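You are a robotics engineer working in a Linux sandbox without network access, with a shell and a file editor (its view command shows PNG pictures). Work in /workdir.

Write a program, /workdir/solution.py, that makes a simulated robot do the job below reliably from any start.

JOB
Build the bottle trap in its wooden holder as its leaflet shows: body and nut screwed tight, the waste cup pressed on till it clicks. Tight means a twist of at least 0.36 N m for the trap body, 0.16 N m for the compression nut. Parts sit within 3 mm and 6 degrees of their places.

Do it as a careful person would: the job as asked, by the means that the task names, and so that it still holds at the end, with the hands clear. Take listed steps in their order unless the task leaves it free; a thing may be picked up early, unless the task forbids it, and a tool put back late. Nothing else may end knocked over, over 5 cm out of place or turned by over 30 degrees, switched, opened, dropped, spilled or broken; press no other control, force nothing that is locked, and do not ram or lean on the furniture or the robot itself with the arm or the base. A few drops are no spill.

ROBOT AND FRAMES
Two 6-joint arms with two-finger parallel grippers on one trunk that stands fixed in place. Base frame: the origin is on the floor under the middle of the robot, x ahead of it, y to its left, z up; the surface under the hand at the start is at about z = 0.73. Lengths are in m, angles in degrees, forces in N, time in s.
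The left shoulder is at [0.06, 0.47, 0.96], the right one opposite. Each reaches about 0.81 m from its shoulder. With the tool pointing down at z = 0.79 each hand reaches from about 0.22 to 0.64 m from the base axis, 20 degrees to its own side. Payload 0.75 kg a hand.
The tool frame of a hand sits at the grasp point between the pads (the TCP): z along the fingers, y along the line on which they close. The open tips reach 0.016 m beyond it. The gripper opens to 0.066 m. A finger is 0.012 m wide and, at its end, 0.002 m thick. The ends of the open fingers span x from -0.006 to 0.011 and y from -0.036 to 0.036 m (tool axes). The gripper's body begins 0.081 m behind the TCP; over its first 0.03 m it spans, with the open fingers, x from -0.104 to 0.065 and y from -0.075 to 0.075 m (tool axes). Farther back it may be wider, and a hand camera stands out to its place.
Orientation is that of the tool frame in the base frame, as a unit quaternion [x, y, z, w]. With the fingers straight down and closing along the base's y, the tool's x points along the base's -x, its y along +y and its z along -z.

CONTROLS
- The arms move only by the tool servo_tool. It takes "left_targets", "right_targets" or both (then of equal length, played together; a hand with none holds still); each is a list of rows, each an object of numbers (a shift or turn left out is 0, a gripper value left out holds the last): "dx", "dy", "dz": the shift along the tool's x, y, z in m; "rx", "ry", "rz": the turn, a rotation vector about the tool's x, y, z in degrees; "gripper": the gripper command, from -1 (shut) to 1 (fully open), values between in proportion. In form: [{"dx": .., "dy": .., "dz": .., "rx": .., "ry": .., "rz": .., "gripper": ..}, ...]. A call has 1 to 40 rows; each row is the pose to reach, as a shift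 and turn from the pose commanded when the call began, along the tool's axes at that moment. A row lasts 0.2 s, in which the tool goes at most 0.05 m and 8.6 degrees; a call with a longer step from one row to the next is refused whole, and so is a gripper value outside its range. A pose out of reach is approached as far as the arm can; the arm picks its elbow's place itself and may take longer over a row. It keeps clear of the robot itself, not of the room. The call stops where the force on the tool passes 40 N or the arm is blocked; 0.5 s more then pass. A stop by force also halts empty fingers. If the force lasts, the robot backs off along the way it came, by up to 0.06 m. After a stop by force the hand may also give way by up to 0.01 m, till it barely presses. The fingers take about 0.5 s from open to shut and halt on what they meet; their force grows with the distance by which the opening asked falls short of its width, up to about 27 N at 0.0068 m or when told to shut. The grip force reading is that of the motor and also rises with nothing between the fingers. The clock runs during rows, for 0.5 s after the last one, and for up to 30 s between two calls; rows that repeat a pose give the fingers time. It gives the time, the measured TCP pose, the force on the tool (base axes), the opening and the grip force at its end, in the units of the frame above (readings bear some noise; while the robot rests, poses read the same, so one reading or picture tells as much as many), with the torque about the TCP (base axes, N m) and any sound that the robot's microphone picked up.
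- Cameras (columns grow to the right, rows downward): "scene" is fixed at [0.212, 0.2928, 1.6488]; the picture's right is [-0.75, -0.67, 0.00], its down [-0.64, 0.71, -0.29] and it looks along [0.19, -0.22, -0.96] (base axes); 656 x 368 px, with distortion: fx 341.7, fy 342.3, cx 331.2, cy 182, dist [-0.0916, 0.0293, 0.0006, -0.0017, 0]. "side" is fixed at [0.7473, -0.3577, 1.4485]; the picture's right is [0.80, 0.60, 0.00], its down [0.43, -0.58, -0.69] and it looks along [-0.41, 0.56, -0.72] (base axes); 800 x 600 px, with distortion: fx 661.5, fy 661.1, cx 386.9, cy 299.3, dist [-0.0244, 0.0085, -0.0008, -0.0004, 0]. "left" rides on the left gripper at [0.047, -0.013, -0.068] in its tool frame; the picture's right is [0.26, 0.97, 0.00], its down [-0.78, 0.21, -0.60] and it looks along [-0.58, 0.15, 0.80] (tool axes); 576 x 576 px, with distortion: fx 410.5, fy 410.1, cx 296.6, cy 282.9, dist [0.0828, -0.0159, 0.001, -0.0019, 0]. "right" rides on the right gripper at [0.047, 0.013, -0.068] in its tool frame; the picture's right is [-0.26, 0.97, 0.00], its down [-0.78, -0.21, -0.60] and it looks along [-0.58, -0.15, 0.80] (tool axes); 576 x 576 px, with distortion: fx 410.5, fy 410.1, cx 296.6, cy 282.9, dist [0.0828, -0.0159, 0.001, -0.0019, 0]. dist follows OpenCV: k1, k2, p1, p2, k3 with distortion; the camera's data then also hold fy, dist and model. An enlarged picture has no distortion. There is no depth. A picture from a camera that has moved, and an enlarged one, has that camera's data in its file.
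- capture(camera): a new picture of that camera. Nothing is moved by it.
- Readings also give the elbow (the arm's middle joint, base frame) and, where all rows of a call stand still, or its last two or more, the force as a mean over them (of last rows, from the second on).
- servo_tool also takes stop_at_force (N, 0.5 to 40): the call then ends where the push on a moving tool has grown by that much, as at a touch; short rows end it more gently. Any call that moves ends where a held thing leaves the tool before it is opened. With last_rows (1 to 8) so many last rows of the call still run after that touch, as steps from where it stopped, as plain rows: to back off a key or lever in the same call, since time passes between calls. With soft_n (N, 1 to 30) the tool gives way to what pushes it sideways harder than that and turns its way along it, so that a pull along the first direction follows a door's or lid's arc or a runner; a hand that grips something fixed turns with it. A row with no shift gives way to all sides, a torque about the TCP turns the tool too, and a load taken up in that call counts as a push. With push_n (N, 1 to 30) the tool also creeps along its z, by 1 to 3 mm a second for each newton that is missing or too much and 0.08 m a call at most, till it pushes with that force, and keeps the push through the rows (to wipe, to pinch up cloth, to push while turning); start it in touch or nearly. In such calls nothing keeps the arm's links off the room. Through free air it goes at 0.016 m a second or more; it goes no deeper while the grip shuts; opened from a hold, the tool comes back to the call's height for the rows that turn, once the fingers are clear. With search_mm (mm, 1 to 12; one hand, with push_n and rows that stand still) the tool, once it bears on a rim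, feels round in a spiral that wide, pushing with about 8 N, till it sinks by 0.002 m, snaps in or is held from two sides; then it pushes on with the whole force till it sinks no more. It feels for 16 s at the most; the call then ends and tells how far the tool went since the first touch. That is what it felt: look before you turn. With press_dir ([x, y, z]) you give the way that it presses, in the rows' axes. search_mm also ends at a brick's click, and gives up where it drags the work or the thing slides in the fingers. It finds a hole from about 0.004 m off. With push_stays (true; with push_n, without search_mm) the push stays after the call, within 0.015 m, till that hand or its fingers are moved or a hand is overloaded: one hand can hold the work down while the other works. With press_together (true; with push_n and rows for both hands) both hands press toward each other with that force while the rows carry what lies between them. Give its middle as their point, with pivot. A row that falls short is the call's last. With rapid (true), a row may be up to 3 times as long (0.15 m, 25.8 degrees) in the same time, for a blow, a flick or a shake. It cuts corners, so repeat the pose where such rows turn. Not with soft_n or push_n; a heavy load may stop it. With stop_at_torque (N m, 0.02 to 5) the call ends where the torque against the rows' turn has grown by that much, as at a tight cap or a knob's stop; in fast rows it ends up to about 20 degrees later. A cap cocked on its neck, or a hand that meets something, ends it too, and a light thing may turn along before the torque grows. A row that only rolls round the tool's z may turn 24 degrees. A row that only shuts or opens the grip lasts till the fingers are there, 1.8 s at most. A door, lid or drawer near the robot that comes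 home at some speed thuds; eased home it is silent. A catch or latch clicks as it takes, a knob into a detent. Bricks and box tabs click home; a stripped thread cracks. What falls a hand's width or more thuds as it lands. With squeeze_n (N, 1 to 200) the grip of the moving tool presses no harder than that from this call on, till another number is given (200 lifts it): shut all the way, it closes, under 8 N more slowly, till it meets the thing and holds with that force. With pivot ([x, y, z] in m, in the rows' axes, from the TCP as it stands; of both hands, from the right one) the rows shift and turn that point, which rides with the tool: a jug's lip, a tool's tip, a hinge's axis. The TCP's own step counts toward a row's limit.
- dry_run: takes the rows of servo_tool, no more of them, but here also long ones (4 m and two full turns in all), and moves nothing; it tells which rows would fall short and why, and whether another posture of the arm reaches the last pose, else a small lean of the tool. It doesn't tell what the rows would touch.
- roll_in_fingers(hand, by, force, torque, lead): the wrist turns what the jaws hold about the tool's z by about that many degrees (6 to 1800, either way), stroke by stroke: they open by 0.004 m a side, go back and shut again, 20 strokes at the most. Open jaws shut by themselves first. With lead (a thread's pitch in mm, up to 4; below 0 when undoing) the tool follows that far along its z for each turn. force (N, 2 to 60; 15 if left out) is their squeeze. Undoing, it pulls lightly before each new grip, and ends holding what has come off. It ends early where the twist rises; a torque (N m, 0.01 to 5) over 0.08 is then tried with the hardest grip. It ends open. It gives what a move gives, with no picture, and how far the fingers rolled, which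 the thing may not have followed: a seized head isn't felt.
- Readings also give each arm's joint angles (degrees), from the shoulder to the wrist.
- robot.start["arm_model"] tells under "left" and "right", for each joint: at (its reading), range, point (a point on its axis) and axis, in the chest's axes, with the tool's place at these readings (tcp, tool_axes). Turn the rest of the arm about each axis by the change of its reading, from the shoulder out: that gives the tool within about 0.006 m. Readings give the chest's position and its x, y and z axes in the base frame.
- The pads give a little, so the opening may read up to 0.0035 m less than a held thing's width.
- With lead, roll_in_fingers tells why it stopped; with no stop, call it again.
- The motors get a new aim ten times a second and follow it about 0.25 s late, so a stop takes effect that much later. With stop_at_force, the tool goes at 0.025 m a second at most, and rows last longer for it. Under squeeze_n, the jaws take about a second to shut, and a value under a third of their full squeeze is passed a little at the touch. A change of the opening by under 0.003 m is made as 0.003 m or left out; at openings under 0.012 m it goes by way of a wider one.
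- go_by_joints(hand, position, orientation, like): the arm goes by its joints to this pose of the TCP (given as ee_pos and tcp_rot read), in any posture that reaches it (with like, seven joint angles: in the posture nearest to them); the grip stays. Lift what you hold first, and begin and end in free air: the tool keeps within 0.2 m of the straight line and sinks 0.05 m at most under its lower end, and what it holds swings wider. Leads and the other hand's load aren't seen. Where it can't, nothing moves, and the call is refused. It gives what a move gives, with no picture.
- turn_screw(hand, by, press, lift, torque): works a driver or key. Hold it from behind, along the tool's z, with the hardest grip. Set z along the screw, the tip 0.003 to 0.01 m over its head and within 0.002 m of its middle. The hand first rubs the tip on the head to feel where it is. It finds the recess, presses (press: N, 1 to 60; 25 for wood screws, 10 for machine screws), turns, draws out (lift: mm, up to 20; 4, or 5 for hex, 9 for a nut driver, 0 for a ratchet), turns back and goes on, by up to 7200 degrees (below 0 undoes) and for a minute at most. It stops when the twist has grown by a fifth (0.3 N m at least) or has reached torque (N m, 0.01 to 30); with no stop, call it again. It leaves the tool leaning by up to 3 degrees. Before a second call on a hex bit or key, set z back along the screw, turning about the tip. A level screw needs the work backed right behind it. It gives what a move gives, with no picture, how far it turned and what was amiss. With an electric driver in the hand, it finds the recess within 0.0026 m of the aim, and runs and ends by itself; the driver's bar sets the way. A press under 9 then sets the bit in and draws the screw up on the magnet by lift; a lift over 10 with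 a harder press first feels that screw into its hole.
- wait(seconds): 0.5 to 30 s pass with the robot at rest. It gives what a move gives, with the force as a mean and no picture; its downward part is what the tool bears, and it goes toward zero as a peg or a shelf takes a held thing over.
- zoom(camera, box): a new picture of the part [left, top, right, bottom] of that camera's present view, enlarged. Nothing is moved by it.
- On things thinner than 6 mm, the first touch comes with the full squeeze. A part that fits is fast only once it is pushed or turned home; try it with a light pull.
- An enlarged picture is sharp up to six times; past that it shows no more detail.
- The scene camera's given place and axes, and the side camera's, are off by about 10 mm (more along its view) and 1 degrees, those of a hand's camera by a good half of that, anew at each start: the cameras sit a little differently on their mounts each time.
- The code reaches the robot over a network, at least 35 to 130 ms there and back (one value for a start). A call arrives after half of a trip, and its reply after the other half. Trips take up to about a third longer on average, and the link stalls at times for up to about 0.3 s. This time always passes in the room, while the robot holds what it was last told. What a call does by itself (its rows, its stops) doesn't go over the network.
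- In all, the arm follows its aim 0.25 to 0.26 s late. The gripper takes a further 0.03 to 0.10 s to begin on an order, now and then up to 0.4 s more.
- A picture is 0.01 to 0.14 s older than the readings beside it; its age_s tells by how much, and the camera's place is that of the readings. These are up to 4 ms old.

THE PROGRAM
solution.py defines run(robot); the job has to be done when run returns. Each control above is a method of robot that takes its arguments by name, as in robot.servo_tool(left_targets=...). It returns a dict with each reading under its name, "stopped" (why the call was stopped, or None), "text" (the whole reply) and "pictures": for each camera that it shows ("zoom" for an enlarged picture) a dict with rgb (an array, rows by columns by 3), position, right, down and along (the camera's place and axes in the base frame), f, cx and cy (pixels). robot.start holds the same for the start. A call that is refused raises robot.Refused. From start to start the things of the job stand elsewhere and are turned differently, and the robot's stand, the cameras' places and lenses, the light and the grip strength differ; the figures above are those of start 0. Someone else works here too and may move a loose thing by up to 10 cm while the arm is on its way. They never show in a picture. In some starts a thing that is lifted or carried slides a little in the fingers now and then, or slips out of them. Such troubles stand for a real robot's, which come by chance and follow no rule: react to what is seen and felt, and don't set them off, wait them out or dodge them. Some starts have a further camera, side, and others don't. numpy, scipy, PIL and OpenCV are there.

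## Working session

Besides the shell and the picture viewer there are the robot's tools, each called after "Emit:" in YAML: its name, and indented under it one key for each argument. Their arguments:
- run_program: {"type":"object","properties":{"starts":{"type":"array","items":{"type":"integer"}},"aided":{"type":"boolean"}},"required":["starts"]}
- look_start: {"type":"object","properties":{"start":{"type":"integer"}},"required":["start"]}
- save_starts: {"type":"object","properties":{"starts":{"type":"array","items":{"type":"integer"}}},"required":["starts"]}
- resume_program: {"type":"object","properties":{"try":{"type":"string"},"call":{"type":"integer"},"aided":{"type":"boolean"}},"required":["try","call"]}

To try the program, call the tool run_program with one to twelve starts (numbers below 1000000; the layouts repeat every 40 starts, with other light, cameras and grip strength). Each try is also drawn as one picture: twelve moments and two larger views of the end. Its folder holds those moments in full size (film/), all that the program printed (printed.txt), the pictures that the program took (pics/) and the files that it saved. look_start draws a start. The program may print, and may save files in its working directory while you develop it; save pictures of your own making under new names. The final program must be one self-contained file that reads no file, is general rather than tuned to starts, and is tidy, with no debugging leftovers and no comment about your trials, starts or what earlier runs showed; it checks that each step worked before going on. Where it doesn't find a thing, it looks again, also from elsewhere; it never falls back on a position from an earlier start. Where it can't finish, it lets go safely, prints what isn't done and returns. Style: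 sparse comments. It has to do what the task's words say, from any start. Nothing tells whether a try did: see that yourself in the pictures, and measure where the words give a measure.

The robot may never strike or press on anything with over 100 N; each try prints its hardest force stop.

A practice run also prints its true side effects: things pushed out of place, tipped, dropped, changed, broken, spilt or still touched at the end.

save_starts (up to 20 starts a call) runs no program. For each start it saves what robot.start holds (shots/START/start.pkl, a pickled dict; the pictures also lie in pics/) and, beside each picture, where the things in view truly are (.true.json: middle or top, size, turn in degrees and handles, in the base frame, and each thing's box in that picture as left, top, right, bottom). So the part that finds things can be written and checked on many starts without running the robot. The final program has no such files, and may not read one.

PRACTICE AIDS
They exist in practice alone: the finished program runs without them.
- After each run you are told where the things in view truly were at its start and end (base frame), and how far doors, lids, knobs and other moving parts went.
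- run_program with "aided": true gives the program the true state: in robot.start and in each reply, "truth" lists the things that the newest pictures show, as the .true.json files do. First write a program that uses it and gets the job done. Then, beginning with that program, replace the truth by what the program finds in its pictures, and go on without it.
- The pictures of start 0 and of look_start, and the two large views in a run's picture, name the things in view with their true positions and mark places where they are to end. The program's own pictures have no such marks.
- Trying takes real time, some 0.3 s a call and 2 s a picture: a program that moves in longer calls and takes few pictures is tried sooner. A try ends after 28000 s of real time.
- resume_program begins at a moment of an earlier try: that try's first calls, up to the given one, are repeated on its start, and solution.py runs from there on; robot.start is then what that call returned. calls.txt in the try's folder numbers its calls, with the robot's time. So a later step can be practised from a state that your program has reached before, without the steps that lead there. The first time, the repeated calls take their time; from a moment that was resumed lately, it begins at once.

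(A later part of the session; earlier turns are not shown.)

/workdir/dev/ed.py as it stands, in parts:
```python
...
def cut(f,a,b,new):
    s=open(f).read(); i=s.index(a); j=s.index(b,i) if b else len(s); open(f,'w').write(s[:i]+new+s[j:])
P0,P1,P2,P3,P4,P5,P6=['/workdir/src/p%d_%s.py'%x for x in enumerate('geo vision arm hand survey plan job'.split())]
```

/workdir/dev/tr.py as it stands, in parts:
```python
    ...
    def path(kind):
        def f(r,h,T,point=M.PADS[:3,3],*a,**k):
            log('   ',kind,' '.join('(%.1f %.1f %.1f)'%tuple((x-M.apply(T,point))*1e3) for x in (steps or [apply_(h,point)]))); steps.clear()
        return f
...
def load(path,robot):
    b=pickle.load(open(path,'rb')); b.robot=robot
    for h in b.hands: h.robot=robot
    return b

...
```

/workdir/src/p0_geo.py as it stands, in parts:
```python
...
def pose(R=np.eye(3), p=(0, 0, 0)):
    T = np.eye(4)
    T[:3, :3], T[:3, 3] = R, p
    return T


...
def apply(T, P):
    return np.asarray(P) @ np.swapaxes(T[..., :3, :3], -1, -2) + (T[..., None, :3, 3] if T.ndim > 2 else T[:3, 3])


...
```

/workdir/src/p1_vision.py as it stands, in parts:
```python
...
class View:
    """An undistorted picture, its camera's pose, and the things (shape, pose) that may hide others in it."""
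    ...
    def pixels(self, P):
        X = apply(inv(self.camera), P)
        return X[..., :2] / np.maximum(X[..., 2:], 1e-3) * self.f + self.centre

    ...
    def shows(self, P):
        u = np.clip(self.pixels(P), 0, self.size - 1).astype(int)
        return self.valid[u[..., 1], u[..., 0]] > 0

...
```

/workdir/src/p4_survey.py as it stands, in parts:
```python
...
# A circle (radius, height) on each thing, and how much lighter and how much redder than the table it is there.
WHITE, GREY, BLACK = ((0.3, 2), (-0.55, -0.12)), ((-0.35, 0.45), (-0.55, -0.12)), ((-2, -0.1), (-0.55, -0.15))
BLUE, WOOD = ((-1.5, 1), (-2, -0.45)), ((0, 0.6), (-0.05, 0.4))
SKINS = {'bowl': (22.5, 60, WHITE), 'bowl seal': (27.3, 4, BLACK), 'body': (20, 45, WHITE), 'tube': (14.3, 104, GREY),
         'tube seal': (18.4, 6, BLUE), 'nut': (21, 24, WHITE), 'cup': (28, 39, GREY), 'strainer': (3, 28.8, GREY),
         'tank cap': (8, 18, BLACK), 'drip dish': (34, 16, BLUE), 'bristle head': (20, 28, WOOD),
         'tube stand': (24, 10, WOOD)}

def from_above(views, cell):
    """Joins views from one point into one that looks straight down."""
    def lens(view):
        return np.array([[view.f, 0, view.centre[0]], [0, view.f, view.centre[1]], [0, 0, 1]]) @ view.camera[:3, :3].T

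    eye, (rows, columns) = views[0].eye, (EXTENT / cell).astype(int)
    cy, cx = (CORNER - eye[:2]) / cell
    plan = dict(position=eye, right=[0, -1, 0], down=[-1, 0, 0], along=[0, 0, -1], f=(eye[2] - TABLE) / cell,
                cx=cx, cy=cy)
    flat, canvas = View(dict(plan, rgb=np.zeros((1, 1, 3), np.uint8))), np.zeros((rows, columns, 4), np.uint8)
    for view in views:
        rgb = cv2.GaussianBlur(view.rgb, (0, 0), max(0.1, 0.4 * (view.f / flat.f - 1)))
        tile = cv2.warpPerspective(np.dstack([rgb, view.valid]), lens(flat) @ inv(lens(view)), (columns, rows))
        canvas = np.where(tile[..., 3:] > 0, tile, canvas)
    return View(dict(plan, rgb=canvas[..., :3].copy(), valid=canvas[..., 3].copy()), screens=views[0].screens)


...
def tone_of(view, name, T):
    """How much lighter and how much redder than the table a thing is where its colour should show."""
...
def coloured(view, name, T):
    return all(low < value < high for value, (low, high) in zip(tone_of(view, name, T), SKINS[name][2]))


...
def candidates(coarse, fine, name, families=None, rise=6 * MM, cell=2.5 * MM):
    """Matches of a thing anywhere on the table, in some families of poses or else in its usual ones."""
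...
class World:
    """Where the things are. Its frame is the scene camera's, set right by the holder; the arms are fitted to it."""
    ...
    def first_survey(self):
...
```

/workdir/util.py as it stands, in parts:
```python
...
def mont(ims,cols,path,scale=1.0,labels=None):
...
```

```bash
cd /workdir; sed -i 's/((-2, -0.1), (-0.55, -0.15))/((-2, -0.1), (-0.55, -0.1))/' src/p4_survey.py; grep -n "WHITE, GREY" src/p4_survey.py; cat dev/tr.py dev/full.py R.sh D.sh L.sh build.py t27.py; ls runs | tail -8; ls runs/071_start19 | head -30; ls shots
```

```text
39:WHITE, GREY, BLACK = ((0.3, 2), (-0.55, -0.12)), ((-0.35, 0.45), (-0.55, -0.12)), ((-2, -0.1), (-0.55, -0.1))
"""Development tracing: logs and annotated pictures."""
import sys,time,pickle,inspect as _i; sys.path[:0]=['/workdir/dev','/workdir/src','/workdir']
import numpy as np, cv2
np.set_printoptions(precision=1,suppress=True,linewidth=170)
LOG=[None]; CNT=[0]; T0=time.process_time()
def log(*a):
    if LOG[0] is None: LOG[0]=open('log.txt','w')
    print(*a,file=LOG[0],flush=True)
def install(M):
    MM,DEG,inv=M.MM,M.DEG,M.inv
    def f6(T): d=M.untwist(T); return np.r_[d[:3]*1e3,d[3:]/DEG]
    def draw(v,shape,T,tag):
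        k=1.25; im=cv2.resize(v.rgb[...,::-1],None,fx=k,fy=k,interpolation=cv2.INTER_CUBIC)
        for x,y in (v.pixels(v.outline(shape,T)[0])+0.5)*k-0.5: cv2.circle(im,(int(x*16),int(y*16)),14,(0,255,0),-1,cv2.LINE_AA,4)
        CNT[0]+=1; cv2.imwrite('d%03d_%s.jpg'%(CNT[0],tag.replace(' ','_')),im); return CNT[0]
    depth=[0]
    def wrap(cls,name,after=None,before=None):
        if not hasattr(cls,name): return
        f=getattr(cls,name)
        def g(s,*a,**k):
            if before: before(s,*a,**k)
            try: r=f(s,*a,**k)
            except M.Trouble as e:
                if not getattr(e,'told',0): log('   !! %s: %s'%(name,e)); e.told=1
                raise
            if after: after(r,s,*a,**k)
            return r
        setattr(cls,name,g)
    fits=[]; fit0=M.fit
    def fit(views,shape,T,spread,reaches=(12,5,3),prior=None):
        r=fit0(views,shape,T,spread,reaches,prior); fits.append((views[0],shape,r)); del fits[:-900]; return r
    for m in list(sys.modules.values()):
        if getattr(m,'fit',None) is fit0: m.fit=fit
    B=M.Builder; see0=B.see
    def keep(v,name,caller,starts,a,T):
        names={id(sh):n for n,sh in M.SHAPES.items()}
        pickle.dump(dict(jpg=cv2.imencode('.jpg',v.rgb,[cv2.IMWRITE_JPEG_QUALITY,97])[1],camera=v.camera,f=v.f,centre=v.centre,backdrop=v.backdrop,screens=[(names.get(id(sh),sh),P) for sh,P in v.screens],name=name,caller=caller,starts=starts,args=a[:2],T=T,n=CNT[0]+1),open('sees.pkl','ab'))
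    fit1=fit
    def hover_fit(views,shape,T,*a,**k):
        r=fit1(views,shape,T,*a,**k)
        if sys._getframe(1).f_code.co_name=='hover': log('   neck d',f6(inv(T)@r.pose),'top',M.apply(r.pose,[0,0,shape[0].top])*1e3,'%.2f %d'%(r.score,r.count),'#%d'%draw(views[0],shape,r.pose,'neck'))
        return r
    M.fit=hover_fit
    def see(s,hand,name,starts,*a,**k):
        fits.clear(); caller=sys._getframe(1).f_code.co_name
        try: r=see0(s,hand,name,starts,*a,**k)
        except M.Trouble as e:
            v,sh,f=max(fits,key=lambda x:x[2].score); keep(v,name,caller,starts,a,None); log('  see FAIL',caller,name,'%.2f %d'%(f.score,f.count),'#%d'%draw(v,sh,f.pose,'fail_'+name)); raise
        f=[x[2] for x in fits if x[2].pose is r[0]]; f=f[0] if f else fits[-1][2]
        keep(r[1],name,caller,starts,a,r[0])
        log('  see',caller,name,'d',f6(inv(starts[0])@r[0]),'at',r[0][:3,3]*1e3,'lean %.1f'%(M.lean_of(r[0])/DEG),'%.2f %d sh %.2f'%(f.score,f.count,f.share),'#%d'%draw(r[1],M.SHAPES[name],r[0],caller+'_'+name),'tone %.2f %.2f'%tuple(M.tone_of(r[1],name,r[0]))); return r
    B.see=see
    now=lambda s:'t=%.0f c=%d'%(max(h.reply['time_s'] for h in s.hands),getattr(s.robot,'calls',0))
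    def desc(T): return 'lean %.0f'%(180-M.lean_of(T)/DEG)
    wrap(B,'check_load',after=lambda r,s,h,*a,**k:log('   load w %.1f'%(h.width*1e3),h.load[1][:3,3]*1e3,'yaw %.1f'%(M.heading((h.tool@h.load[1])[:3,0])/DEG)))
    wrap(B,'insert',before=lambda s,h:log('insert',h.load[0],now(s)))
    wrap(B,'set_down',before=lambda s,h:log('set down',h.load[0],now(s)))
    wrap(B,'inspect',after=lambda r,s,n,*a,**k:log('  inspect',n,np.array(s.seating(n)),now(s)))
    wrap(B,'fit_part',after=lambda r,s,n:ck(n,s))
    wrap(B,'prepare',after=lambda r,s:ck('cal',s))
    wrap(B,'let_go',before=lambda s:(ck('trouble%d'%s.robot.calls,s),log('let go',[h.load and h.load[0] for h in s.hands])))
    wrap(B,'seek',before=lambda s,n:log('seek',n,now(s)),after=lambda r,s,n:log('  sought',n,n in s.things,now(s)))
    wrap(M.Hand,'bear_down',after=lambda r,h,T,f:log('    bear',f,'%.1f'%r,h.miss(T,M.TIPS)*1e3))
    wrap(B,'slip_on',after=lambda r,s,h,tool,seat:log('  slip_on',r,h.miss(*tool(seat.mouth))*1e3,'lean %.1f'%(M.lean_of(h.tool@h.load[1])/DEG),'tips %.1f'%((M.apply(h.tool,[[-.0005,0,.016],[.0078,0,.016]])[:,2].min()-(h.tool@h.load[1])[2,3])*1e3)))
    wrap(B,'stroke',after=lambda r,s,n,*a,**k:log('  stroke',n,r[0].side,'%.0f'%(r[2]/DEG)))
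    wrap(B,'survey',after=lambda r,s:log('survey missing',set(M.PARTS)-set(r)-set(s.fixed),now(s)))
    def cal(r,s,h):
        res=np.array([f6(inv(p)@h.tool_at(q)@h.camera@inv(sn)@p) for q,sn,p,w in h.sightings])
        log('calibrated',h.side,'rms',np.round(np.sqrt((res**2).mean(0))*10),'/10 off',h.error[:6]/DEG,'stand',h.error[9:12]*1e3,'%.1f'%(h.error[14]/DEG),'cam',h.error[15:18]*1e3,now(s))
    wrap(B,'calibrate',after=cal)
    wrap(B,'take',before=lambda s,n,h,hold,g:log('take',n,h.side,'w %.0f'%(hold.width*1e3),desc(s.things[n]@g),h.joints_for(s.things[n]@g)/DEG,now(s)))
    H=M.Hand; steps=[]
    def steer(r,h,T,p,*a,**k): steps.append(apply_(h,p))
    apply_=lambda h,p:M.apply(h.tool,p)
    wrap(H,'steer',after=steer)
    def path(kind):
        def f(r,h,T,point=M.PADS[:3,3],*a,**k):
            log('   ',kind,' '.join('(%.1f %.1f %.1f)'%tuple((x-M.apply(T,point))*1e3) for x in (steps or [apply_(h,point)]))); steps.clear()
        return f
    wrap(H,'settle',after=path('settle')); wrap(H,'lower',after=path('lower'))
    tw=[]
    def twist(r,h): tw.append('%.2f'%r)
    wrap(H,'twist',after=twist)
    def wind(r,h,*a,**k): log('    wind',np.array(r[0]/DEG),'torques',' '.join(tw),'w %.1f'%(h.width*1e3),'F',np.array(h.reply[h.side+'_wrist_force'])); tw.clear()
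    wrap(H,'wind',after=wind)
    wrap(H,'grip',after=lambda r,h,w,*a,**k:log('    grip %.1f -> %.1f %.0fN'%(w*1e3,h.width*1e3,h.reply[h.side+'_gripper_force'])))
    known=('arm_model','stopped','text','time_s','pictures','truth','chest position','chest axes')
    def read(r,h,reply):
        extra={k:v for k,v in reply.items() if k not in known and not k.startswith(('stops so','stopped in')) and not k.startswith(('left_','right_')) and 'joints allow' not in k}
        if extra or reply['stopped']: log('    reply',reply['stopped'],extra)
    wrap(M.Arm,'read',after=read)
    send0=M.Arm.send
    def send(h,aims,grip=None):
        q0,a0=h.q.copy(),h.aim.copy(); f=sys._getframe(1); names=[]
        while f and len(names)<4:
            if f.f_code.co_name!='g': names.append(f.f_code.co_name)
            f=f.f_back
        send0(h,aims,grip)
        pickle.dump(dict(side=h.side,q0=q0,a0=a0,aims=np.array(aims),q=h.q.copy(),trim=np.array(h.trim),load=h.load and h.load[0],w=h.width,by=names,F=h.reply[h.side+'_wrist_force'],Tq=h.reply[h.side+'_torque']),open('moves.pkl','ab'))
    M.Arm.send=send
class Counted:
    def __init__(s,r): s.r=r; s.calls=0
    def __getattr__(s,k):
        f=getattr(s.r,k)
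        if k in('start','Refused'): return f
        def g(**a): s.calls+=1; return f(**a)
        return g
def ck(name,b):
    r=b.robot; b.robot=None
    for h in b.hands: h.robot=None
    pickle.dump(b,open(name+'.pkl','wb')); b.robot=r
    for h in b.hands: h.robot=r
    log('checkpoint',name,'call',r.calls)
def load(path,robot):
    b=pickle.load(open(path,'rb')); b.robot=robot
    for h in b.hands: h.robot=robot
    return b

NAMES={'trap bowl':'bowl','trap body':'body','inlet tube':'tube','compression nut':'nut','waste cup':'cup','basket strainer':'strainer'}
def truth(b,*names):
    r=b.robot.capture(camera='scene')
    for t in r.get('truth',[]):
        if NAMES.get(t['name'],t['name']) in names: log('   TRUE',t['name'],t['centre'],'yaw',t['yaw'],'tilt',t['tilt'],t['foot_top_z'])
import sys; sys.path[:0]=['/workdir/dev','/workdir/src']
import tr, p6_job as M
def run(robot):
    tr.install(M); M.run(tr.Counted(robot))
#!/bin/bash
# R.sh RUN CKPT COUNT TRIES : writes a resuming solution.py and tells the call
c=$(grep "^checkpoint $2 call" runs/$1/log.txt | tail -1 | awk '{print $NF}')
t=0; [[ "$2" == trouble* ]] && t=1
sed "s#CKPT#$1/$2#; s/CALL/$c/; s/TROUBLE/$t/; s/COUNT/${3:-8}/; s/TRIES/${4:-4}/" dev/res.py > solution.py; echo call $c
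#!/bin/bash
c=$(grep "^checkpoint $2 call" runs/$1/log.txt | tail -1 | awk '{print $NF}')
sed "s#CKPT#$1/$2#; s/CALL/$c/; s/SEED/$3/; s/NAMES/'$4'.split(',')/" dev/drop.py > solution.py; echo call $c
#!/bin/bash
# short view of a run's log
for d in runs/$1*; do echo "== $d"; grep -v "^    \|^  see [scie]\|^   neck\|^   load\|^checkpoint\|^survey missing set()\|^  stroke\|^insert\|^calibrated" $d/log.txt | cut -c1-${2:-150}; done
import re,glob,sys
out=[]
for f in sorted(glob.glob('/workdir/src/p[0-9]_*.py')):
    s=re.sub(r'^from p\d_\w+ import \*\n','',open(f).read(),flags=re.M).strip('\n')
    out.append(s)
open(sys.argv[1] if len(sys.argv)>1 else '/workdir/solution.py','w').write('\n\n\n'.join(out)+'\n')
import sys,pickle,time; sys.path[:0]=['/workdir/dev',sys.argv[2] if len(sys.argv)>2 else '/workdir/src']
from p4_survey import *
np.set_printoptions(precision=1,suppress=True,linewidth=170)
from util import truth
N={'bowl':'trap bowl','body':'trap body','tube':'inlet tube','nut':'compression nut','cup':'waste cup','strainer':'basket strainer','leaflet':'trap leaflet'}
class R: pass
for s in eval(sys.argv[1]):
    out,r,st=pickle.load(open(f'runs/033_start{s}/tiles.pkl','rb')); pics=[z for b,z in out]
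    R.start=st; w=World(R); w.overview=lambda x:pics
    t=time.time(); seen=w.first_survey(); t1=time.time()-t
    th=truth(s); th.update({t['name']:t for t in r['truth']})
    d={n:apply(T,MIDDLE[n])-th[N.get(n,n)]['centre'] for n,T in w.things.items() if N.get(n,n) in th}
    m=np.median(list(d.values()),0)
    views=[View(p,w.camera) for p in pics]; fine=from_above(views,.6*MM); coarse=from_above(views,1.3*MM); o=[]
    for n in PARTS:
        c=[(merit(fine,n,f),norm((apply(f.pose,MIDDLE[n])-apply(w.things[n],MIDDLE[n]))[:2])<0.012) for f in candidates(coarse,fine,n)]
        o.append('%s %.2f/%.2f'%(n,max([a for a,b in c if b]+[0]),max([a for a,b in c if not b]+[0])))
    print(s,'%.1f'%t1,'miss',set(SHAPES)-set(w.things),{n:np.round((x-m)*1e3).tolist() for n,x in d.items() if norm(x-m)>.005},' '.join(o))
066_start19
067_start16
068_start16
069_start16
070_start16
071_start14
071_start15
071_start19
body.pkl
bowl seal.pkl
bowl.pkl
cal.pkl
calls.txt
cup.pkl
d001_examine_cup.jpg
d002_examine_bowl.jpg
d003_spot_bowl.jpg
d004_spot_bowl.jpg
d005_check_load_bowl.jpg
d006_check_load_bowl.jpg
d007_examine_bowl.jpg
d008_spot_bowl_seal.jpg
d009_spot_bowl_seal.jpg
d010_check_load_bowl_seal.jpg
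d011_check_load_bowl_seal.jpg
d012_check_load_bowl_seal.jpg
d013_neck.jpg
d014_check_load_bowl_seal.jpg
d015_neck.jpg
d016_check_load_bowl_seal.jpg
d017_neck.jpg
d018_examine_bowl_seal.jpg
d019_examine_bowl_seal.jpg
d020_spot_body.jpg
d021_spot_body.jpg
d022_check_load_body.jpg
d023_check_load_body.jpg
d024_examine_body.jpg
0
1
10
11
12
13
14
15
16
17
18
19
2
3
4
5
6
7
8
9
```

```bash
cd /workdir; ls runs/071_start19 | grep -v "^d[0-9]"; ls runs/071_start19/pics | head -30; head -20 runs/071_start19/log.txt; cat runs/071_start19/pics/$(ls runs/071_start19/pics | grep json | head -6 | tail -1); cat util.py | head -40
```

```text
body.pkl
bowl seal.pkl
bowl.pkl
cal.pkl
calls.txt
cup.pkl
film
film.png
log.txt
moves.pkl
nut.pkl
pics
printed.txt
sees.pkl
solution.py
strainer.pkl
trouble889.pkl
tube seal.pkl
tube.pkl
000_left.json
000_left.png
000_right.json
000_right.png
000_scene.json
000_scene.png
000_side.json
000_side.png
007_zoom.json
007_zoom.png
008_zoom.json
008_zoom.png
009_zoom.json
009_zoom.png
010_zoom.json
010_zoom.png
011_zoom.json
011_zoom.png
012_zoom.json
012_zoom.png
013_zoom.json
013_zoom.png
014_zoom.json
014_zoom.png
015_zoom.json
015_zoom.png
016_zoom.json
016_zoom.png
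017_zoom.json
017_zoom.png
calibrated left rms [2. 2. 4. 1. 1. 1.] /10 off [-0.1 -0.2  0.2  4.   0.   0.2] stand [  1.5 -20.2   2.1] 2.4 cam [ 0.  -0.2 -0. ] t=94 c=47
calibrated right rms [2. 3. 6. 2. 1. 1.] /10 off [-0.   0.1 -0.7 -1.6  1.2  1.7] stand [ 20.8 -24.7   2.3] 0.6 cam [-0.  -0.  -0.4] t=194 c=81
checkpoint cal call 81
survey missing {'cup'} t=203 c=95
seek cup t=203 c=95
  see examine cup d [ 12.5   0.3  -1.1   7.8 -18.8 -44.6] at [316.1 -60.  731.3] lean 0.1 0.82 698 sh 1.00 #1 tone 0.30 -0.09
  sought cup True t=213 c=110
  see examine bowl d [-0.7  0.   0.2 -0.1 -0.3 13.5] at [558.2  39.7 730.3] lean 0.2 0.72 984 sh 1.00 #2 tone 0.55 -0.05
take bowl left w 49 lean 20 [42.  58.4 48.  -4.2 53.5  0.3] t=221 c=113
  see spot bowl d [ 0.6 -0.5  0.3  0.   0.1  0. ] at [558.9  39.5 730.6] lean 0.1 0.70 540 sh 0.80 #3 tone 0.15 -0.15
  see spot bowl d [-0.3  0.2  0.1  0.   0.   0.2] at [558.6  39.6 730.8] lean 0.1 0.72 922 sh 0.98 #4 tone -0.14 -0.15
    settle (0.4 -0.9 -0.4)
    lower (-0.1 0.3 1.1) (0.4 0.7 -1.8)
    settle (0.4 0.7 -1.0)
    lower (0.4 0.7 -2.0)
    grip 0.0 -> 47.1 33N
  see check_load bowl d [ 0.4  0.5  0.1  0.   0.2 -0.3] at [560.6  38.7 774.9] lean 0.2 0.74 722 sh 0.92 #5 tone -0.23 -0.17
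   load w 47.1 [19.6 -0.2 61.8] yaw 10.6
insert bowl t=250 c=130
  see check_load bowl d [ 0.1  0.  -0.  -0.  -0.1  0. ] at [441.8  76.8 779. ] lean 0.3 0.74 723 sh 0.92 #6 tone 0.04 -0.16
{"position": [0.2826, 0.1045, 1.6994], "right": [0.3254, -0.9456, 0.0], "down": [-0.936, -0.3221, -0.1423], "along": [0.1345, 0.0463, -0.9898], "f": 1594.0, "cx": 608.1, "cy": 332.1, "age_s": 0.099}import json,glob,os,pickle,numpy as np,cv2
def mont(ims,cols,path,scale=1.0,labels=None):
    ims=[cv2.resize(i,None,fx=scale,fy=scale,interpolation=cv2.INTER_AREA if scale<1 else cv2.INTER_CUBIC) if scale!=1 else i.copy() for i in ims]
    ims=[cv2.cvtColor(i,cv2.COLOR_GRAY2BGR) if i.ndim==2 else i for i in ims]
    h=max(i.shape[0] for i in ims); w=max(i.shape[1] for i in ims)
    rows=(len(ims)+cols-1)//cols
    o=np.zeros((rows*h,cols*w,3),np.uint8)
    for j,im in enumerate(ims):
        if labels is not None: cv2.putText(im,str(labels[j]),(4,18),0,0.6,(0,255,255),2)
        o[(j//cols)*h:(j//cols)*h+im.shape[0],(j%cols)*w:(j%cols)*w+im.shape[1]]=im
    cv2.imwrite(path,o)
def start(s): return pickle.load(open(f'shots/{s}/start.pkl','rb'))
def truth(s):
    th={}
    for f in glob.glob(f'shots/{s}/pics/*.true.json'):
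        for t in json.load(open(f))['things']: th[t['name']]=t
    return th
def bgr(p): return cv2.cvtColor(p['rgb'],cv2.COLOR_RGB2BGR)
def plots(series,cols,path,W=420,H=300):
    """series: list of (title,[(x,y,colour,line)])"""
    ims=[]
    for title,ss in series:
        im=np.full((H,W,3),255,'u1'); X=np.concatenate([s[0] for s in ss]); Y=np.concatenate([s[1] for s in ss])
        x0,x1,y0,y1=X.min(),X.max()+1e-9,Y.min(),Y.max()+1e-9
        f=lambda x,y:(int(45+(x-x0)/(x1-x0)*(W-55)),int(H-20-(y-y0)/(y1-y0)*(H-45)))
        for lo,hi,ax in((x0,x1,0),(y0,y1,1)):
            st=10**np.floor(np.log10((hi-lo)/3)); st*=5 if (hi-lo)/st>16 else 2 if (hi-lo)/st>8 else 1
            for t in np.arange(np.ceil(lo/st),hi/st)*st:
                a,b=(f(t,y0),f(t,y1)) if ax==0 else (f(x0,t),f(x1,t)); cv2.line(im,a,b,(225,225,225))
                cv2.putText(im,'%g'%round(t,6),(a[0]-10,H-5) if ax==0 else (2,a[1]+4),0,.38,(0,0,0))
        for s in ss:
            P=[f(x,y) for x,y in zip(s[0],s[1])]; c=s[2] if len(s)>2 else (200,0,0)
            for p in P: cv2.circle(im,p,2,c,-1)
            if len(s)>3: cv2.polylines(im,[np.array(P)],False,c)
        cv2.putText(im,title,(50,15),0,.5,(0,0,0)); ims.append(im)
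    mont(ims,cols,path)
```

```bash
cd /workdir; cat > t45.py <<'EOF'
import sys,pickle,json,glob,os; sys.path[:0]=['/workdir/dev','/workdir/src']
from p4_survey import *
np.set_printoptions(precision=2,suppress=True,linewidth=190)
class R: pass
def pic(f):
    d=json.load(open(f)); d['rgb']=cv2.imread(f[:-4]+'png')[...,::-1].copy(); return d
def first(run):
    fs=sorted(glob.glob(run+'/pics/*_zoom.json')); n0=int(os.path.basename(fs[0])[:3]); out=[]
    for k,f in enumerate(fs):
        if int(os.path.basename(f)[:3])!=n0+k: break
        out.append(pic(f))
    return pic(run+'/pics/000_scene.json'),out
if __name__=='__main__':
  for run in sys.argv[1:]:
    sc,pics=first(run)
    R.start={'pictures':{'scene':sc}}; w=World(R); w.overview=lambda x:pics
    w.first_survey()
    views=[View(p,w.camera) for p in pics]; fine=from_above(views,.6*MM); coarse=from_above(views,1.3*MM); o=[]
    cv2.imwrite('v/a.png',fine.rgb[::2,::2,::-1])
    for n in SKINS:
        f=max(candidates(coarse,fine,n),key=lambda f:f.score*min(1,f.share/.7)*(1 if n not in w.things or norm(f.pose[:2,3]-w.things[n][:2,3])<.015 else 0))
        o.append('%s%s %.2f(%.2f %.2f)%s'%('' if n in w.things else '**',n,f.score,*tone_of(fine,n,f.pose),'' if coloured(fine,n,f.pose) else '!!'))
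    print(run[5:],fine.backdrop,' '.join(o),flush=True)
EOF
python t45.py runs/071_start19; ls -d runs/065_* runs/06[0-4]_* runs/05* | tr '\n' ' '
```

```text
071_start19 [ 4.77  0.47 -0.01] bowl 0.73(0.52 -0.30) bowl seal 0.98(-0.42 -0.37) body 0.73(0.55 -0.32) tube 0.80(0.22 -0.36) tube seal 0.97(0.01 -1.07) nut 0.79(0.52 -0.30) **cup 0.82(0.46 -0.32)!! strainer 0.84(0.18 -0.33) tank cap 0.88(-0.33 -0.37) drip dish 0.89(0.32 -0.67) bristle head 0.85(0.26 0.08) tube stand 0.92(0.13 0.09)
runs/050_start0 runs/051_start0 runs/051_start12 runs/051_start3 runs/051_start6 runs/051_start7 runs/051_start8 runs/052_start12 runs/053_start12 runs/054_start12 runs/055_start12 runs/056_start3 runs/056_start6 runs/056_start7 runs/056_start8 runs/057_start1 runs/058_start1 runs/059_start10 runs/059_start11 runs/059_start13 runs/059_start14 runs/059_start5 runs/059_start9 runs/060_start10 runs/061_start10 runs/062_start10 runs/063_start10 runs/064_start10 runs/065_start14 runs/065_start15 runs/065_start16 runs/065_start17 
```

View /workdir/v/a.png

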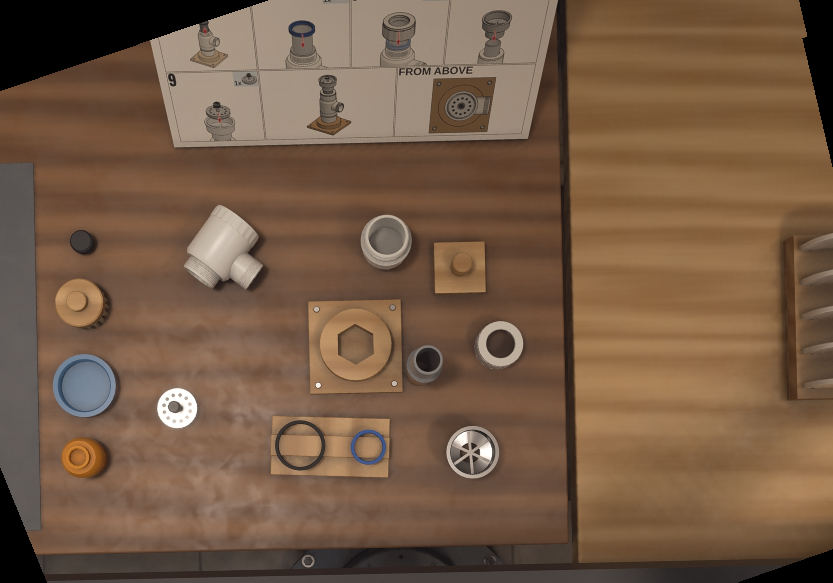

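```bash
cd /workdir; nproc; (python t45.py runs/051_start0 runs/051_start12 runs/051_start3 runs/051_start6 runs/051_start7 > /tmp/a1 & python t45.py runs/051_start8 runs/057_start1 runs/059_start10 runs/059_start11 runs/059_start13 > /tmp/a2 & python t45.py runs/059_start14 runs/059_start5 runs/059_start9 runs/065_start15 > /tmp/a3 & python t45.py runs/065_start16 runs/065_start17 runs/066_start18 > /tmp/a4; wait); cat /tmp/a[1-4]
```

```text
2
051_start0 [ 4.87  0.38 -0.  ] bowl 0.74(0.52 -0.35) bowl seal 0.96(-0.46 -0.39) body 0.77(0.53 -0.36) tube 0.78(0.13 -0.40) tube seal 0.88(-0.00 -1.14) nut 0.74(0.52 -0.36) cup 0.86(0.25 -0.37) strainer 0.92(-0.05 -0.38) tank cap 0.92(-0.35 -0.39) drip dish 0.87(0.37 -0.66) bristle head 0.89(0.25 0.04) tube stand 0.86(0.11 0.07)
051_start12 [4.77 0.41 0.  ] bowl 0.75(0.52 -0.33) bowl seal 0.98(-0.50 -0.37) body 0.76(0.55 -0.34) tube 0.79(0.25 -0.36) tube seal 0.93(-0.06 -1.07) nut 0.76(0.45 -0.30) **cup 0.77(0.72 -0.38)!! strainer 0.89(0.34 -0.34) tank cap 0.90(-0.32 -0.36) drip dish 0.89(0.34 -0.66) bristle head 0.85(0.26 0.08) tube stand 0.90(0.11 0.08)
051_start8 [ 4.89  0.39 -0.02] bowl 0.79(0.61 -0.37) bowl seal 0.97(-0.47 -0.38) body 0.71(0.50 -0.35) tube 0.80(0.11 -0.38) tube seal 0.90(-0.03 -1.11) nut 0.75(0.51 -0.35) cup 0.84(0.04 -0.33) strainer 0.96(0.12 -0.37) tank cap 0.90(-0.34 -0.38) drip dish 0.88(0.38 -0.64) bristle head 0.88(0.25 0.04) tube stand 0.90(0.10 0.08)
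057_start1 [4.68 0.36 0.  ] bowl 0.78(0.56 -0.31) bowl seal 0.93(-0.42 -0.37) body 0.79(0.60 -0.33) tube 0.81(0.19 -0.36) tube seal 0.86(0.02 -1.10) nut 0.81(0.66 -0.33) cup 0.83(-0.09 -0.30) strainer 0.92(-0.01 -0.34) tank cap 0.81(-0.24 -0.36) drip dish 0.89(0.53 -0.57) bristle head 0.89(0.35 0.06) tube stand 0.85(0.12 0.10)
059_start14 [ 4.96  0.42 -0.02] bowl 0.71(0.63 -0.35) bowl seal 0.92(-0.40 -0.36) body 0.73(0.56 -0.33) tube 0.82(0.22 -0.35) tube seal 0.84(0.05 -1.11) nut 0.73(0.53 -0.32) cup 0.83(0.15 -0.31) strainer 0.83(0.03 -0.34) tank cap 0.86(-0.33 -0.37) drip dish 0.89(0.32 -0.74) bristle head 0.84(0.30 0.10) tube stand 0.88(0.19 0.13)
059_start5 [ 4.71  0.35 -0.  ] bowl 0.74(0.63 -0.31) bowl seal 0.98(-0.43 -0.35) body 0.75(0.57 -0.32) tube 0.78(0.20 -0.35) tube seal 0.97(-0.01 -1.05) nut 0.78(0.48 -0.28) cup 0.82(0.11 -0.31) strainer 0.85(0.26 -0.33) tank cap 0.86(-0.34 -0.36) drip dish 0.89(0.30 -0.67) bristle head 0.87(0.24 0.08) tube stand 0.89(0.13 0.10)
059_start9 [4.53 0.38 0.02] bowl 0.74(0.57 -0.36) bowl seal 0.98(-0.43 -0.37) body 0.75(0.48 -0.35) tube 0.81(0.14 -0.37) tube seal 0.96(-0.01 -1.07) nut 0.78(0.49 -0.34) cup 0.85(0.29 -0.32) strainer 0.90(-0.10 -0.36) tank cap 0.89(-0.33 -0.37) drip dish 0.88(0.34 -0.65) bristle head 0.87(0.25 0.05) tube stand 0.92(0.10 0.09)
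065_start15 [ 4.76  0.41 -0.02] bowl 0.79(0.68 -0.36) bowl seal 0.94(-0.44 -0.38) body 0.76(0.51 -0.33) tube 0.81(0.20 -0.37) tube seal 0.91(-0.01 -1.09) nut 0.78(0.53 -0.32) cup 0.82(-0.03 -0.33) strainer 0.86(-0.39 -0.38)!! tank cap 0.87(-0.35 -0.39) drip dish 0.89(0.28 -0.70) bristle head 0.85(0.23 0.07) tube stand 0.86(0.11 0.09)Traceback (most recent call last):
  File "/workdir/t45.py", line 17, in <module>
    w.first_survey()
    ~~~~~~~~~~~~~~^^
  File "/workdir/src/p4_survey.py", line 206, in first_survey
    raise Trouble('the holder is not to be seen')
p0_geo.Trouble: the holder is not to be seen
Traceback (most recent call last):
  File "/workdir/t45.py", line 17, in <module>
    w.first_survey()
    ~~~~~~~~~~~~~~^^
  File "/workdir/src/p4_survey.py", line 206, in first_survey
    raise Trouble('the holder is not to be seen')
p0_geo.Trouble: the holder is not to be seen
Traceback (most recent call last):
  File "/workdir/t45.py", line 17, in <module>
    w.first_survey()
    ~~~~~~~~~~~~~~^^
  File "/workdir/src/p4_survey.py", line 206, in first_survey
    raise Trouble('the holder is not to be seen')
p0_geo.Trouble: the holder is not to be seen
```

```bash
cd /workdir; for r in 051_start3 059_start10 065_start16; do ls runs/$r/pics | grep zoom.json | head -16 | tr '\n' ' '; echo; done; head -24 runs/065_start16/calls.txt | cut -c1-150; cat dev/ed.py; cat e.py | head -20
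```

```text
006_zoom.json 007_zoom.json 008_zoom.json 010_zoom.json 011_zoom.json 012_zoom.json 013_zoom.json 014_zoom.json 015_zoom.json 016_zoom.json 017_zoom.json 018_zoom.json 107_zoom.json 108_zoom.json 109_zoom.json 110_zoom.json 
006_zoom.json 007_zoom.json 008_zoom.json 010_zoom.json 011_zoom.json 012_zoom.json 013_zoom.json 014_zoom.json 015_zoom.json 016_zoom.json 017_zoom.json 018_zoom.json 100_zoom.json 101_zoom.json 102_zoom.json 103_zoom.json 
006_zoom.json 007_zoom.json 008_zoom.json 010_zoom.json 011_zoom.json 012_zoom.json 013_zoom.json 014_zoom.json 015_zoom.json 016_zoom.json 017_zoom.json 018_zoom.json 1020_zoom.json 107_zoom.json 108_zoom.json 109_zoom.json 
1 0.9 s go_by_joints
2 1.6 s go_by_joints
3 6.4 s servo_tool
4 11.2 s servo_tool
5 11.3 s zoom
6 11.4 s zoom
7 11.5 s zoom
8 11.6 s zoom
9 11.7 s zoom
10 11.8 s zoom
11 11.8 s zoom
12 11.9 s zoom
13 12.0 s zoom
14 12.1 s zoom
15 12.2 s zoom
16 12.3 s zoom
17 30.0 s servo_tool
18 31.0 s servo_tool
19 31.1 s capture
20 35.8 s servo_tool
21 36.8 s servo_tool
22 36.9 s capture
23 45.7 s servo_tool
24 46.7 s servo_tool
def sub(f,a,b,n=1):
    s=open(f).read(); assert s.count(a)>=1,(f,a); assert n!=1 or s.count(a)==1,(f,a,s.count(a)); open(f,'w').write(s.replace(a,b))
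def cut(f,a,b,new):
    s=open(f).read(); i=s.index(a); j=s.index(b,i) if b else len(s); open(f,'w').write(s[:i]+new+s[j:])
P0,P1,P2,P3,P4,P5,P6=['/workdir/src/p%d_%s.py'%x for x in enumerate('geo vision arm hand survey plan job'.split())]
import sys; sys.path[:0]=['dev']
from ed import *
sub(P6,"""            if {'bowl seal': self.hover, 'tube seal': self.slip_on}.get(name, self.feel_in)(hand, tool, seat):
""","""            if (self.hover if name in SEALS else self.feel_in)(hand, tool, seat):
""")
cut(P6,"    def slip_on(","    def seating(","")
sub(P3,"TIP_CORNERS = np.array([[-0.5, 0, 16], [7.8, 0, 16]]) * MM\n","")
sub(P5,"'tube seal': [Hold(4, 4.1,","'tube seal': [Hold(3.2, 4.1,")
sub(P6,"""            miss = hand.miss(*tool(seat.mouth))
            if miss[2] < 3 * MM and norm""","""            miss = hand.miss(*tool(seat.mouth + 4))
            if abs(miss[2]) < 2 * MM and norm""")
sub(P6,"hand.settle(*tool(seat.mouth + 1.8), within","hand.settle(*tool(seat.mouth + 4), within")
sub(P4,"    seen = view.open_to(P, view.screens)\n","    seen = view.shows(P) & view.open_to(P, view.screens)\n")
```

```bash
cd /workdir; cat > e.py <<'EOF'
import sys; sys.path[:0]=['dev']
from ed import *
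cut(P4,"WHITE, GREY, BLACK =","def from_above",'''PLAIN = (-0.55, -0.11)
WHITE, GREY, BLACK, STEEL = ((0.3, 2), PLAIN), ((-0.35, 0.45), PLAIN), ((-2, -0.1), PLAIN), ((-0.8, 2), PLAIN)
BLUE, WOOD = ((-1.5, 1), (-2, -0.45)), ((0, 0.6), (-0.05, 0.4))
SKINS = {'bowl': (22.5, 60, WHITE), 'bowl seal': (27.3, 4, BLACK), 'body': (20, 45, WHITE), 'tube': (14.3, 104, GREY),
         'tube seal': (18.4, 6, BLUE), 'nut': (21, 24, WHITE), 'cup': (28, 39, STEEL), 'strainer': (3, 28.8, STEEL),
         'tank cap': (8, 18, BLACK), 'drip dish': (34, 16, BLUE), 'bristle head': (20, 28, WOOD),
         'tube stand': (24, 10, WOOD)}


''')
EOF
python e.py; cat dev/drop.py; python t27.py 'range(0,20,3)'
```

```text
import sys; sys.path[:0]=['/workdir/dev','/workdir/src']
import tr, p6_job as M, pickle
from p6_job import *
def run(robot):
    tr.install(M); robot=tr.Counted(robot); robot.calls=CALL
    job=tr.load('/workdir/runs/CKPT.pkl',robot); rng=np.random.default_rng(SEED)
    def drop(name):
        job.locate(name)
        cost,hand,hold,grasp=job.any_grasp(name)
        if cost==np.inf: tr.log('no grasp',name); return
        job.pick(name,hand,hold,grasp)
        spots=list(islice(job.free_spots(name),5))
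        for _ in range(200):
            p=spots[rng.integers(len(spots))][0]+rng.uniform(0.07,0.13)*UP
            T=shift(*p)@pointing(rng.uniform(-3,3),rng.uniform(20,85)*DEG,rng.uniform(-3,3)); q=hand.joints_for(T)
            if hand.reaches(q,8*DEG) and job.clearance(hand,q[None],OPEN,[name],hand.load)[0]>0.015: break
        job.go(hand,q); tr.log('DROP',name,'lean %.0f'%(lean_of(hand.tool@hand.load[1])/DEG))
        hand.load=None; hand.grip(OPEN); job.park(); tr.truth(job,name)
        pickle.dump((name,job.overview(0.46),dict(job.things),job.camera,robot.capture(camera='scene').get('truth')),open('drops.pkl','ab'))
        job.locate(name); T=job.things[name]
        tr.log('FOUND',name,apply(T,MIDDLE[name])*1e3,'lean %.0f'%(lean_of(T)/DEG)); tr.truth(job,name)
    for name in NAMES:
        job.persist(2,drop,name)
    tr.ck('dropped',job)
0 5.8 miss set() {} bowl 0.74/0.39 bowl seal 0.96/0.37 body 0.77/0.66 tube 0.78/0.48 tube seal 0.88/0.42 nut 0.76/0.40 cup 0.85/0.75 strainer 0.92/0.64
3 5.8 miss set() {'nut': [5.0, 3.0, 0.0], 'drip dish': [-6.0, -1.0, -0.0], 'tank cap': [-6.0, 2.0, -0.0], 'bristle head': [-5.0, 1.0, 0.0], 'soap tank': [-7.0, -5.0, -0.0]} bowl 0.73/0.40 bowl seal 0.92/0.36 body 0.76/0.40 tube 0.77/0.50 tube seal 0.94/0.38 nut 0.77/0.41 cup 0.83/0.73 strainer 0.87/0.51
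6 5.4 miss set() {'cup': [-5.0, -3.0, 0.0], 'tube': [-1.0, -5.0, 3.0], 'drip dish': [6.0, 1.0, -0.0], 'tank cap': [5.0, -4.0, -0.0], 'bristle head': [6.0, -1.0, 0.0]} bowl 0.74/0.31 bowl seal 0.92/0.34 body 0.66/0.35 tube 0.82/0.48 tube seal 0.82/0.36 nut 0.77/0.40 cup 0.83/0.68 strainer 0.90/0.46
9 5.5 miss set() {} bowl 0.74/0.45 bowl seal 0.98/0.35 body 0.75/0.36 tube 0.80/0.67 tube seal 0.96/0.42 nut 0.79/0.39 cup 0.86/0.69 strainer 0.91/0.59Traceback (most recent call last):
  File "/workdir/t27.py", line 8, in <module>
    out,r,st=pickle.load(open(f'runs/033_start{s}/tiles.pkl','rb')); pics=[z for b,z in out]
                         ~~~~^^^^^^^^^^^^^^^^^^^^^^^^^^^^^^^^^^^^^
FileNotFoundError: [Errno 2] No such file or directory: 'runs/033_start12/tiles.pkl'
```

```bash
cd /workdir; cat > e.py <<'EOF'
import sys; sys.path[:0]=['dev']
from ed import *
cut(P4,"PLAIN = (-0.55","def from_above",'''PLAIN = (-0.55, -0.11)
WHITE, GREY, BLACK = ((0.3, 2), PLAIN), ((-0.35, 0.45), PLAIN), ((-2, -0.1), PLAIN)
BLUE, WOOD = ((-1.5, 1), (-2, -0.45)), ((0, 0.6), (-0.05, 0.4))
SKINS = {'bowl': (22.5, 60, WHITE), 'bowl seal': (27.3, 4, BLACK), 'body': (20, 45, WHITE), 'tube': (14.3, 104, GREY),
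         'tube seal': (18.4, 6, BLUE), 'nut': (21, 24, WHITE), 'cup': (28, 39, ((-0.3, 2), PLAIN)),
         'strainer': (3, 28.8, ((-0.8, 2), PLAIN)), 'tank cap': (8, 18, BLACK), 'drip dish': (34, 16, BLUE),
         'bristle head': (20, 28, WOOD), 'tube stand': (24, 10, WOOD)}


''')
EOF
python e.py; ls -d runs/033*; python t27.py 'range(0,12)' | cut -d'}' -f2- | cut -c1-200
```

```text
runs/033_start0
runs/033_start1
runs/033_start2
runs/033_start3
runs/033_start4
runs/033_start5
runs/033_start6
runs/033_start7
runs/033_start8
runs/033_start9
 bowl 0.74/0.39 bowl seal 0.96/0.37 body 0.77/0.66 tube 0.78/0.48 tube seal 0.88/0.42 nut 0.76/0.40 cup 0.85/0.49 strainer 0.92/0.64
 bowl 0.77/0.33 bowl seal 0.93/0.53 body 0.79/0.68 tube 0.81/0.44 tube seal 0.84/0.35 nut 0.80/0.34 cup 0.83/0.46 strainer 0.92/0.54
 bowl 0.73/0.31 bowl seal 0.91/0.41 body 0.75/0.34 tube 0.83/0.51 tube seal 0.88/0.39 nut 0.77/0.45 cup 0.86/0.47 strainer 0.90/0.54
 bowl 0.73/0.40 bowl seal 0.92/0.36 body 0.76/0.40 tube 0.77/0.50 tube seal 0.94/0.38 nut 0.77/0.41 cup 0.83/0.48 strainer 0.87/0.51
 bowl 0.71/0.37 bowl seal 0.97/0.45 body 0.77/0.68 tube 0.80/0.53 tube seal 0.90/0.40 nut 0.74/0.49 cup 0.79/0.56 strainer 0.92/0.55
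 bowl 0.75/0.43 bowl seal 0.98/0.39 body 0.76/0.33 tube 0.79/0.69 tube seal 0.97/0.36 nut 0.78/0.52 cup 0.82/0.58 strainer 0.85/0.57
 bowl 0.74/0.31 bowl seal 0.92/0.34 body 0.66/0.35 tube 0.82/0.48 tube seal 0.82/0.36 nut 0.77/0.40 cup 0.83/0.53 strainer 0.90/0.46
 bowl 0.85/0.42 bowl seal 0.98/0.50 body 0.81/0.64 tube 0.82/0.51 tube seal 0.91/0.40 nut 0.79/0.55 cup 0.85/0.70 strainer 0.90/0.59
 bowl 0.79/0.38 bowl seal 0.97/0.41 body 0.71/0.61 tube 0.80/0.39 tube seal 0.90/0.42 nut 0.75/0.47 cup 0.83/0.63 strainer 0.95/0.52
 bowl 0.74/0.45 bowl seal 0.98/0.35 body 0.75/0.36 tube 0.80/0.67 tube seal 0.96/0.42 nut 0.79/0.39 cup 0.86/0.54 strainer 0.91/0.59Traceback (most recent call last):
  File "/workdir/t27.py", line 8, in <module>
    out,r,st=pickle.load(open(f'runs/033_start{s}/tiles.pkl','rb')); pics=[z for b,z in out]
                         ~~~~^^^^^^^^^^^^^^^^^^^^^^^^^^^^^^^^^^^^^
FileNotFoundError: [Errno 2] No such file or directory: 'runs/033_start10/tiles.pkl'
```

```bash
cd /workdir; cat > t46.py <<'EOF'
from t45 import *
from util import mont
ims=[];labs=[]
done=set()
for run in sorted(glob.glob('runs/0[3-7]*_start*'))[::-1]:
    s=int(run.split('start')[1])
    if s in done or not os.path.exists(run+'/cal.pkl'): continue
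    fs=sorted(glob.glob(run+'/pics/0[01]*_zoom.json'))
    if len(fs)<8: continue
    pics=[pic(f) for f in fs]
    import p6_job
    try: b=pickle.load(open(run+'/cal.pkl','rb'))
    except Exception as e: continue
    if 'leaflet' not in b.things: continue
    L=b.things['leaflet']; a,h=np.meshgrid(np.linspace(.212,-.212,424),np.linspace(1,0,282))
    P=apply(L,np.c_[(h*.0965).ravel(),a.ravel(),(h*.265).ravel()]); im=np.zeros((282,424,3),'u1')
    for p in pics:
        v=View(p,b.camera); u=v.pixels(P).reshape(282,424,2).astype('f4'); m=v.shows(P).reshape(282,424)
        im[m]=cv2.remap(v.rgb,u[...,0],u[...,1],cv2.INTER_AREA)[m][:,::-1]
    ims.append(im); labs.append(s); done.add(s)
print(labs); mont(ims,4,'v/a.png',labels=labs)
EOF
python t46.py
```

```text
[19, 15, 14, 17, 16, 9, 5, 13, 11, 10, 1, 8, 7, 6, 3, 12, 0, 4, 2]
```

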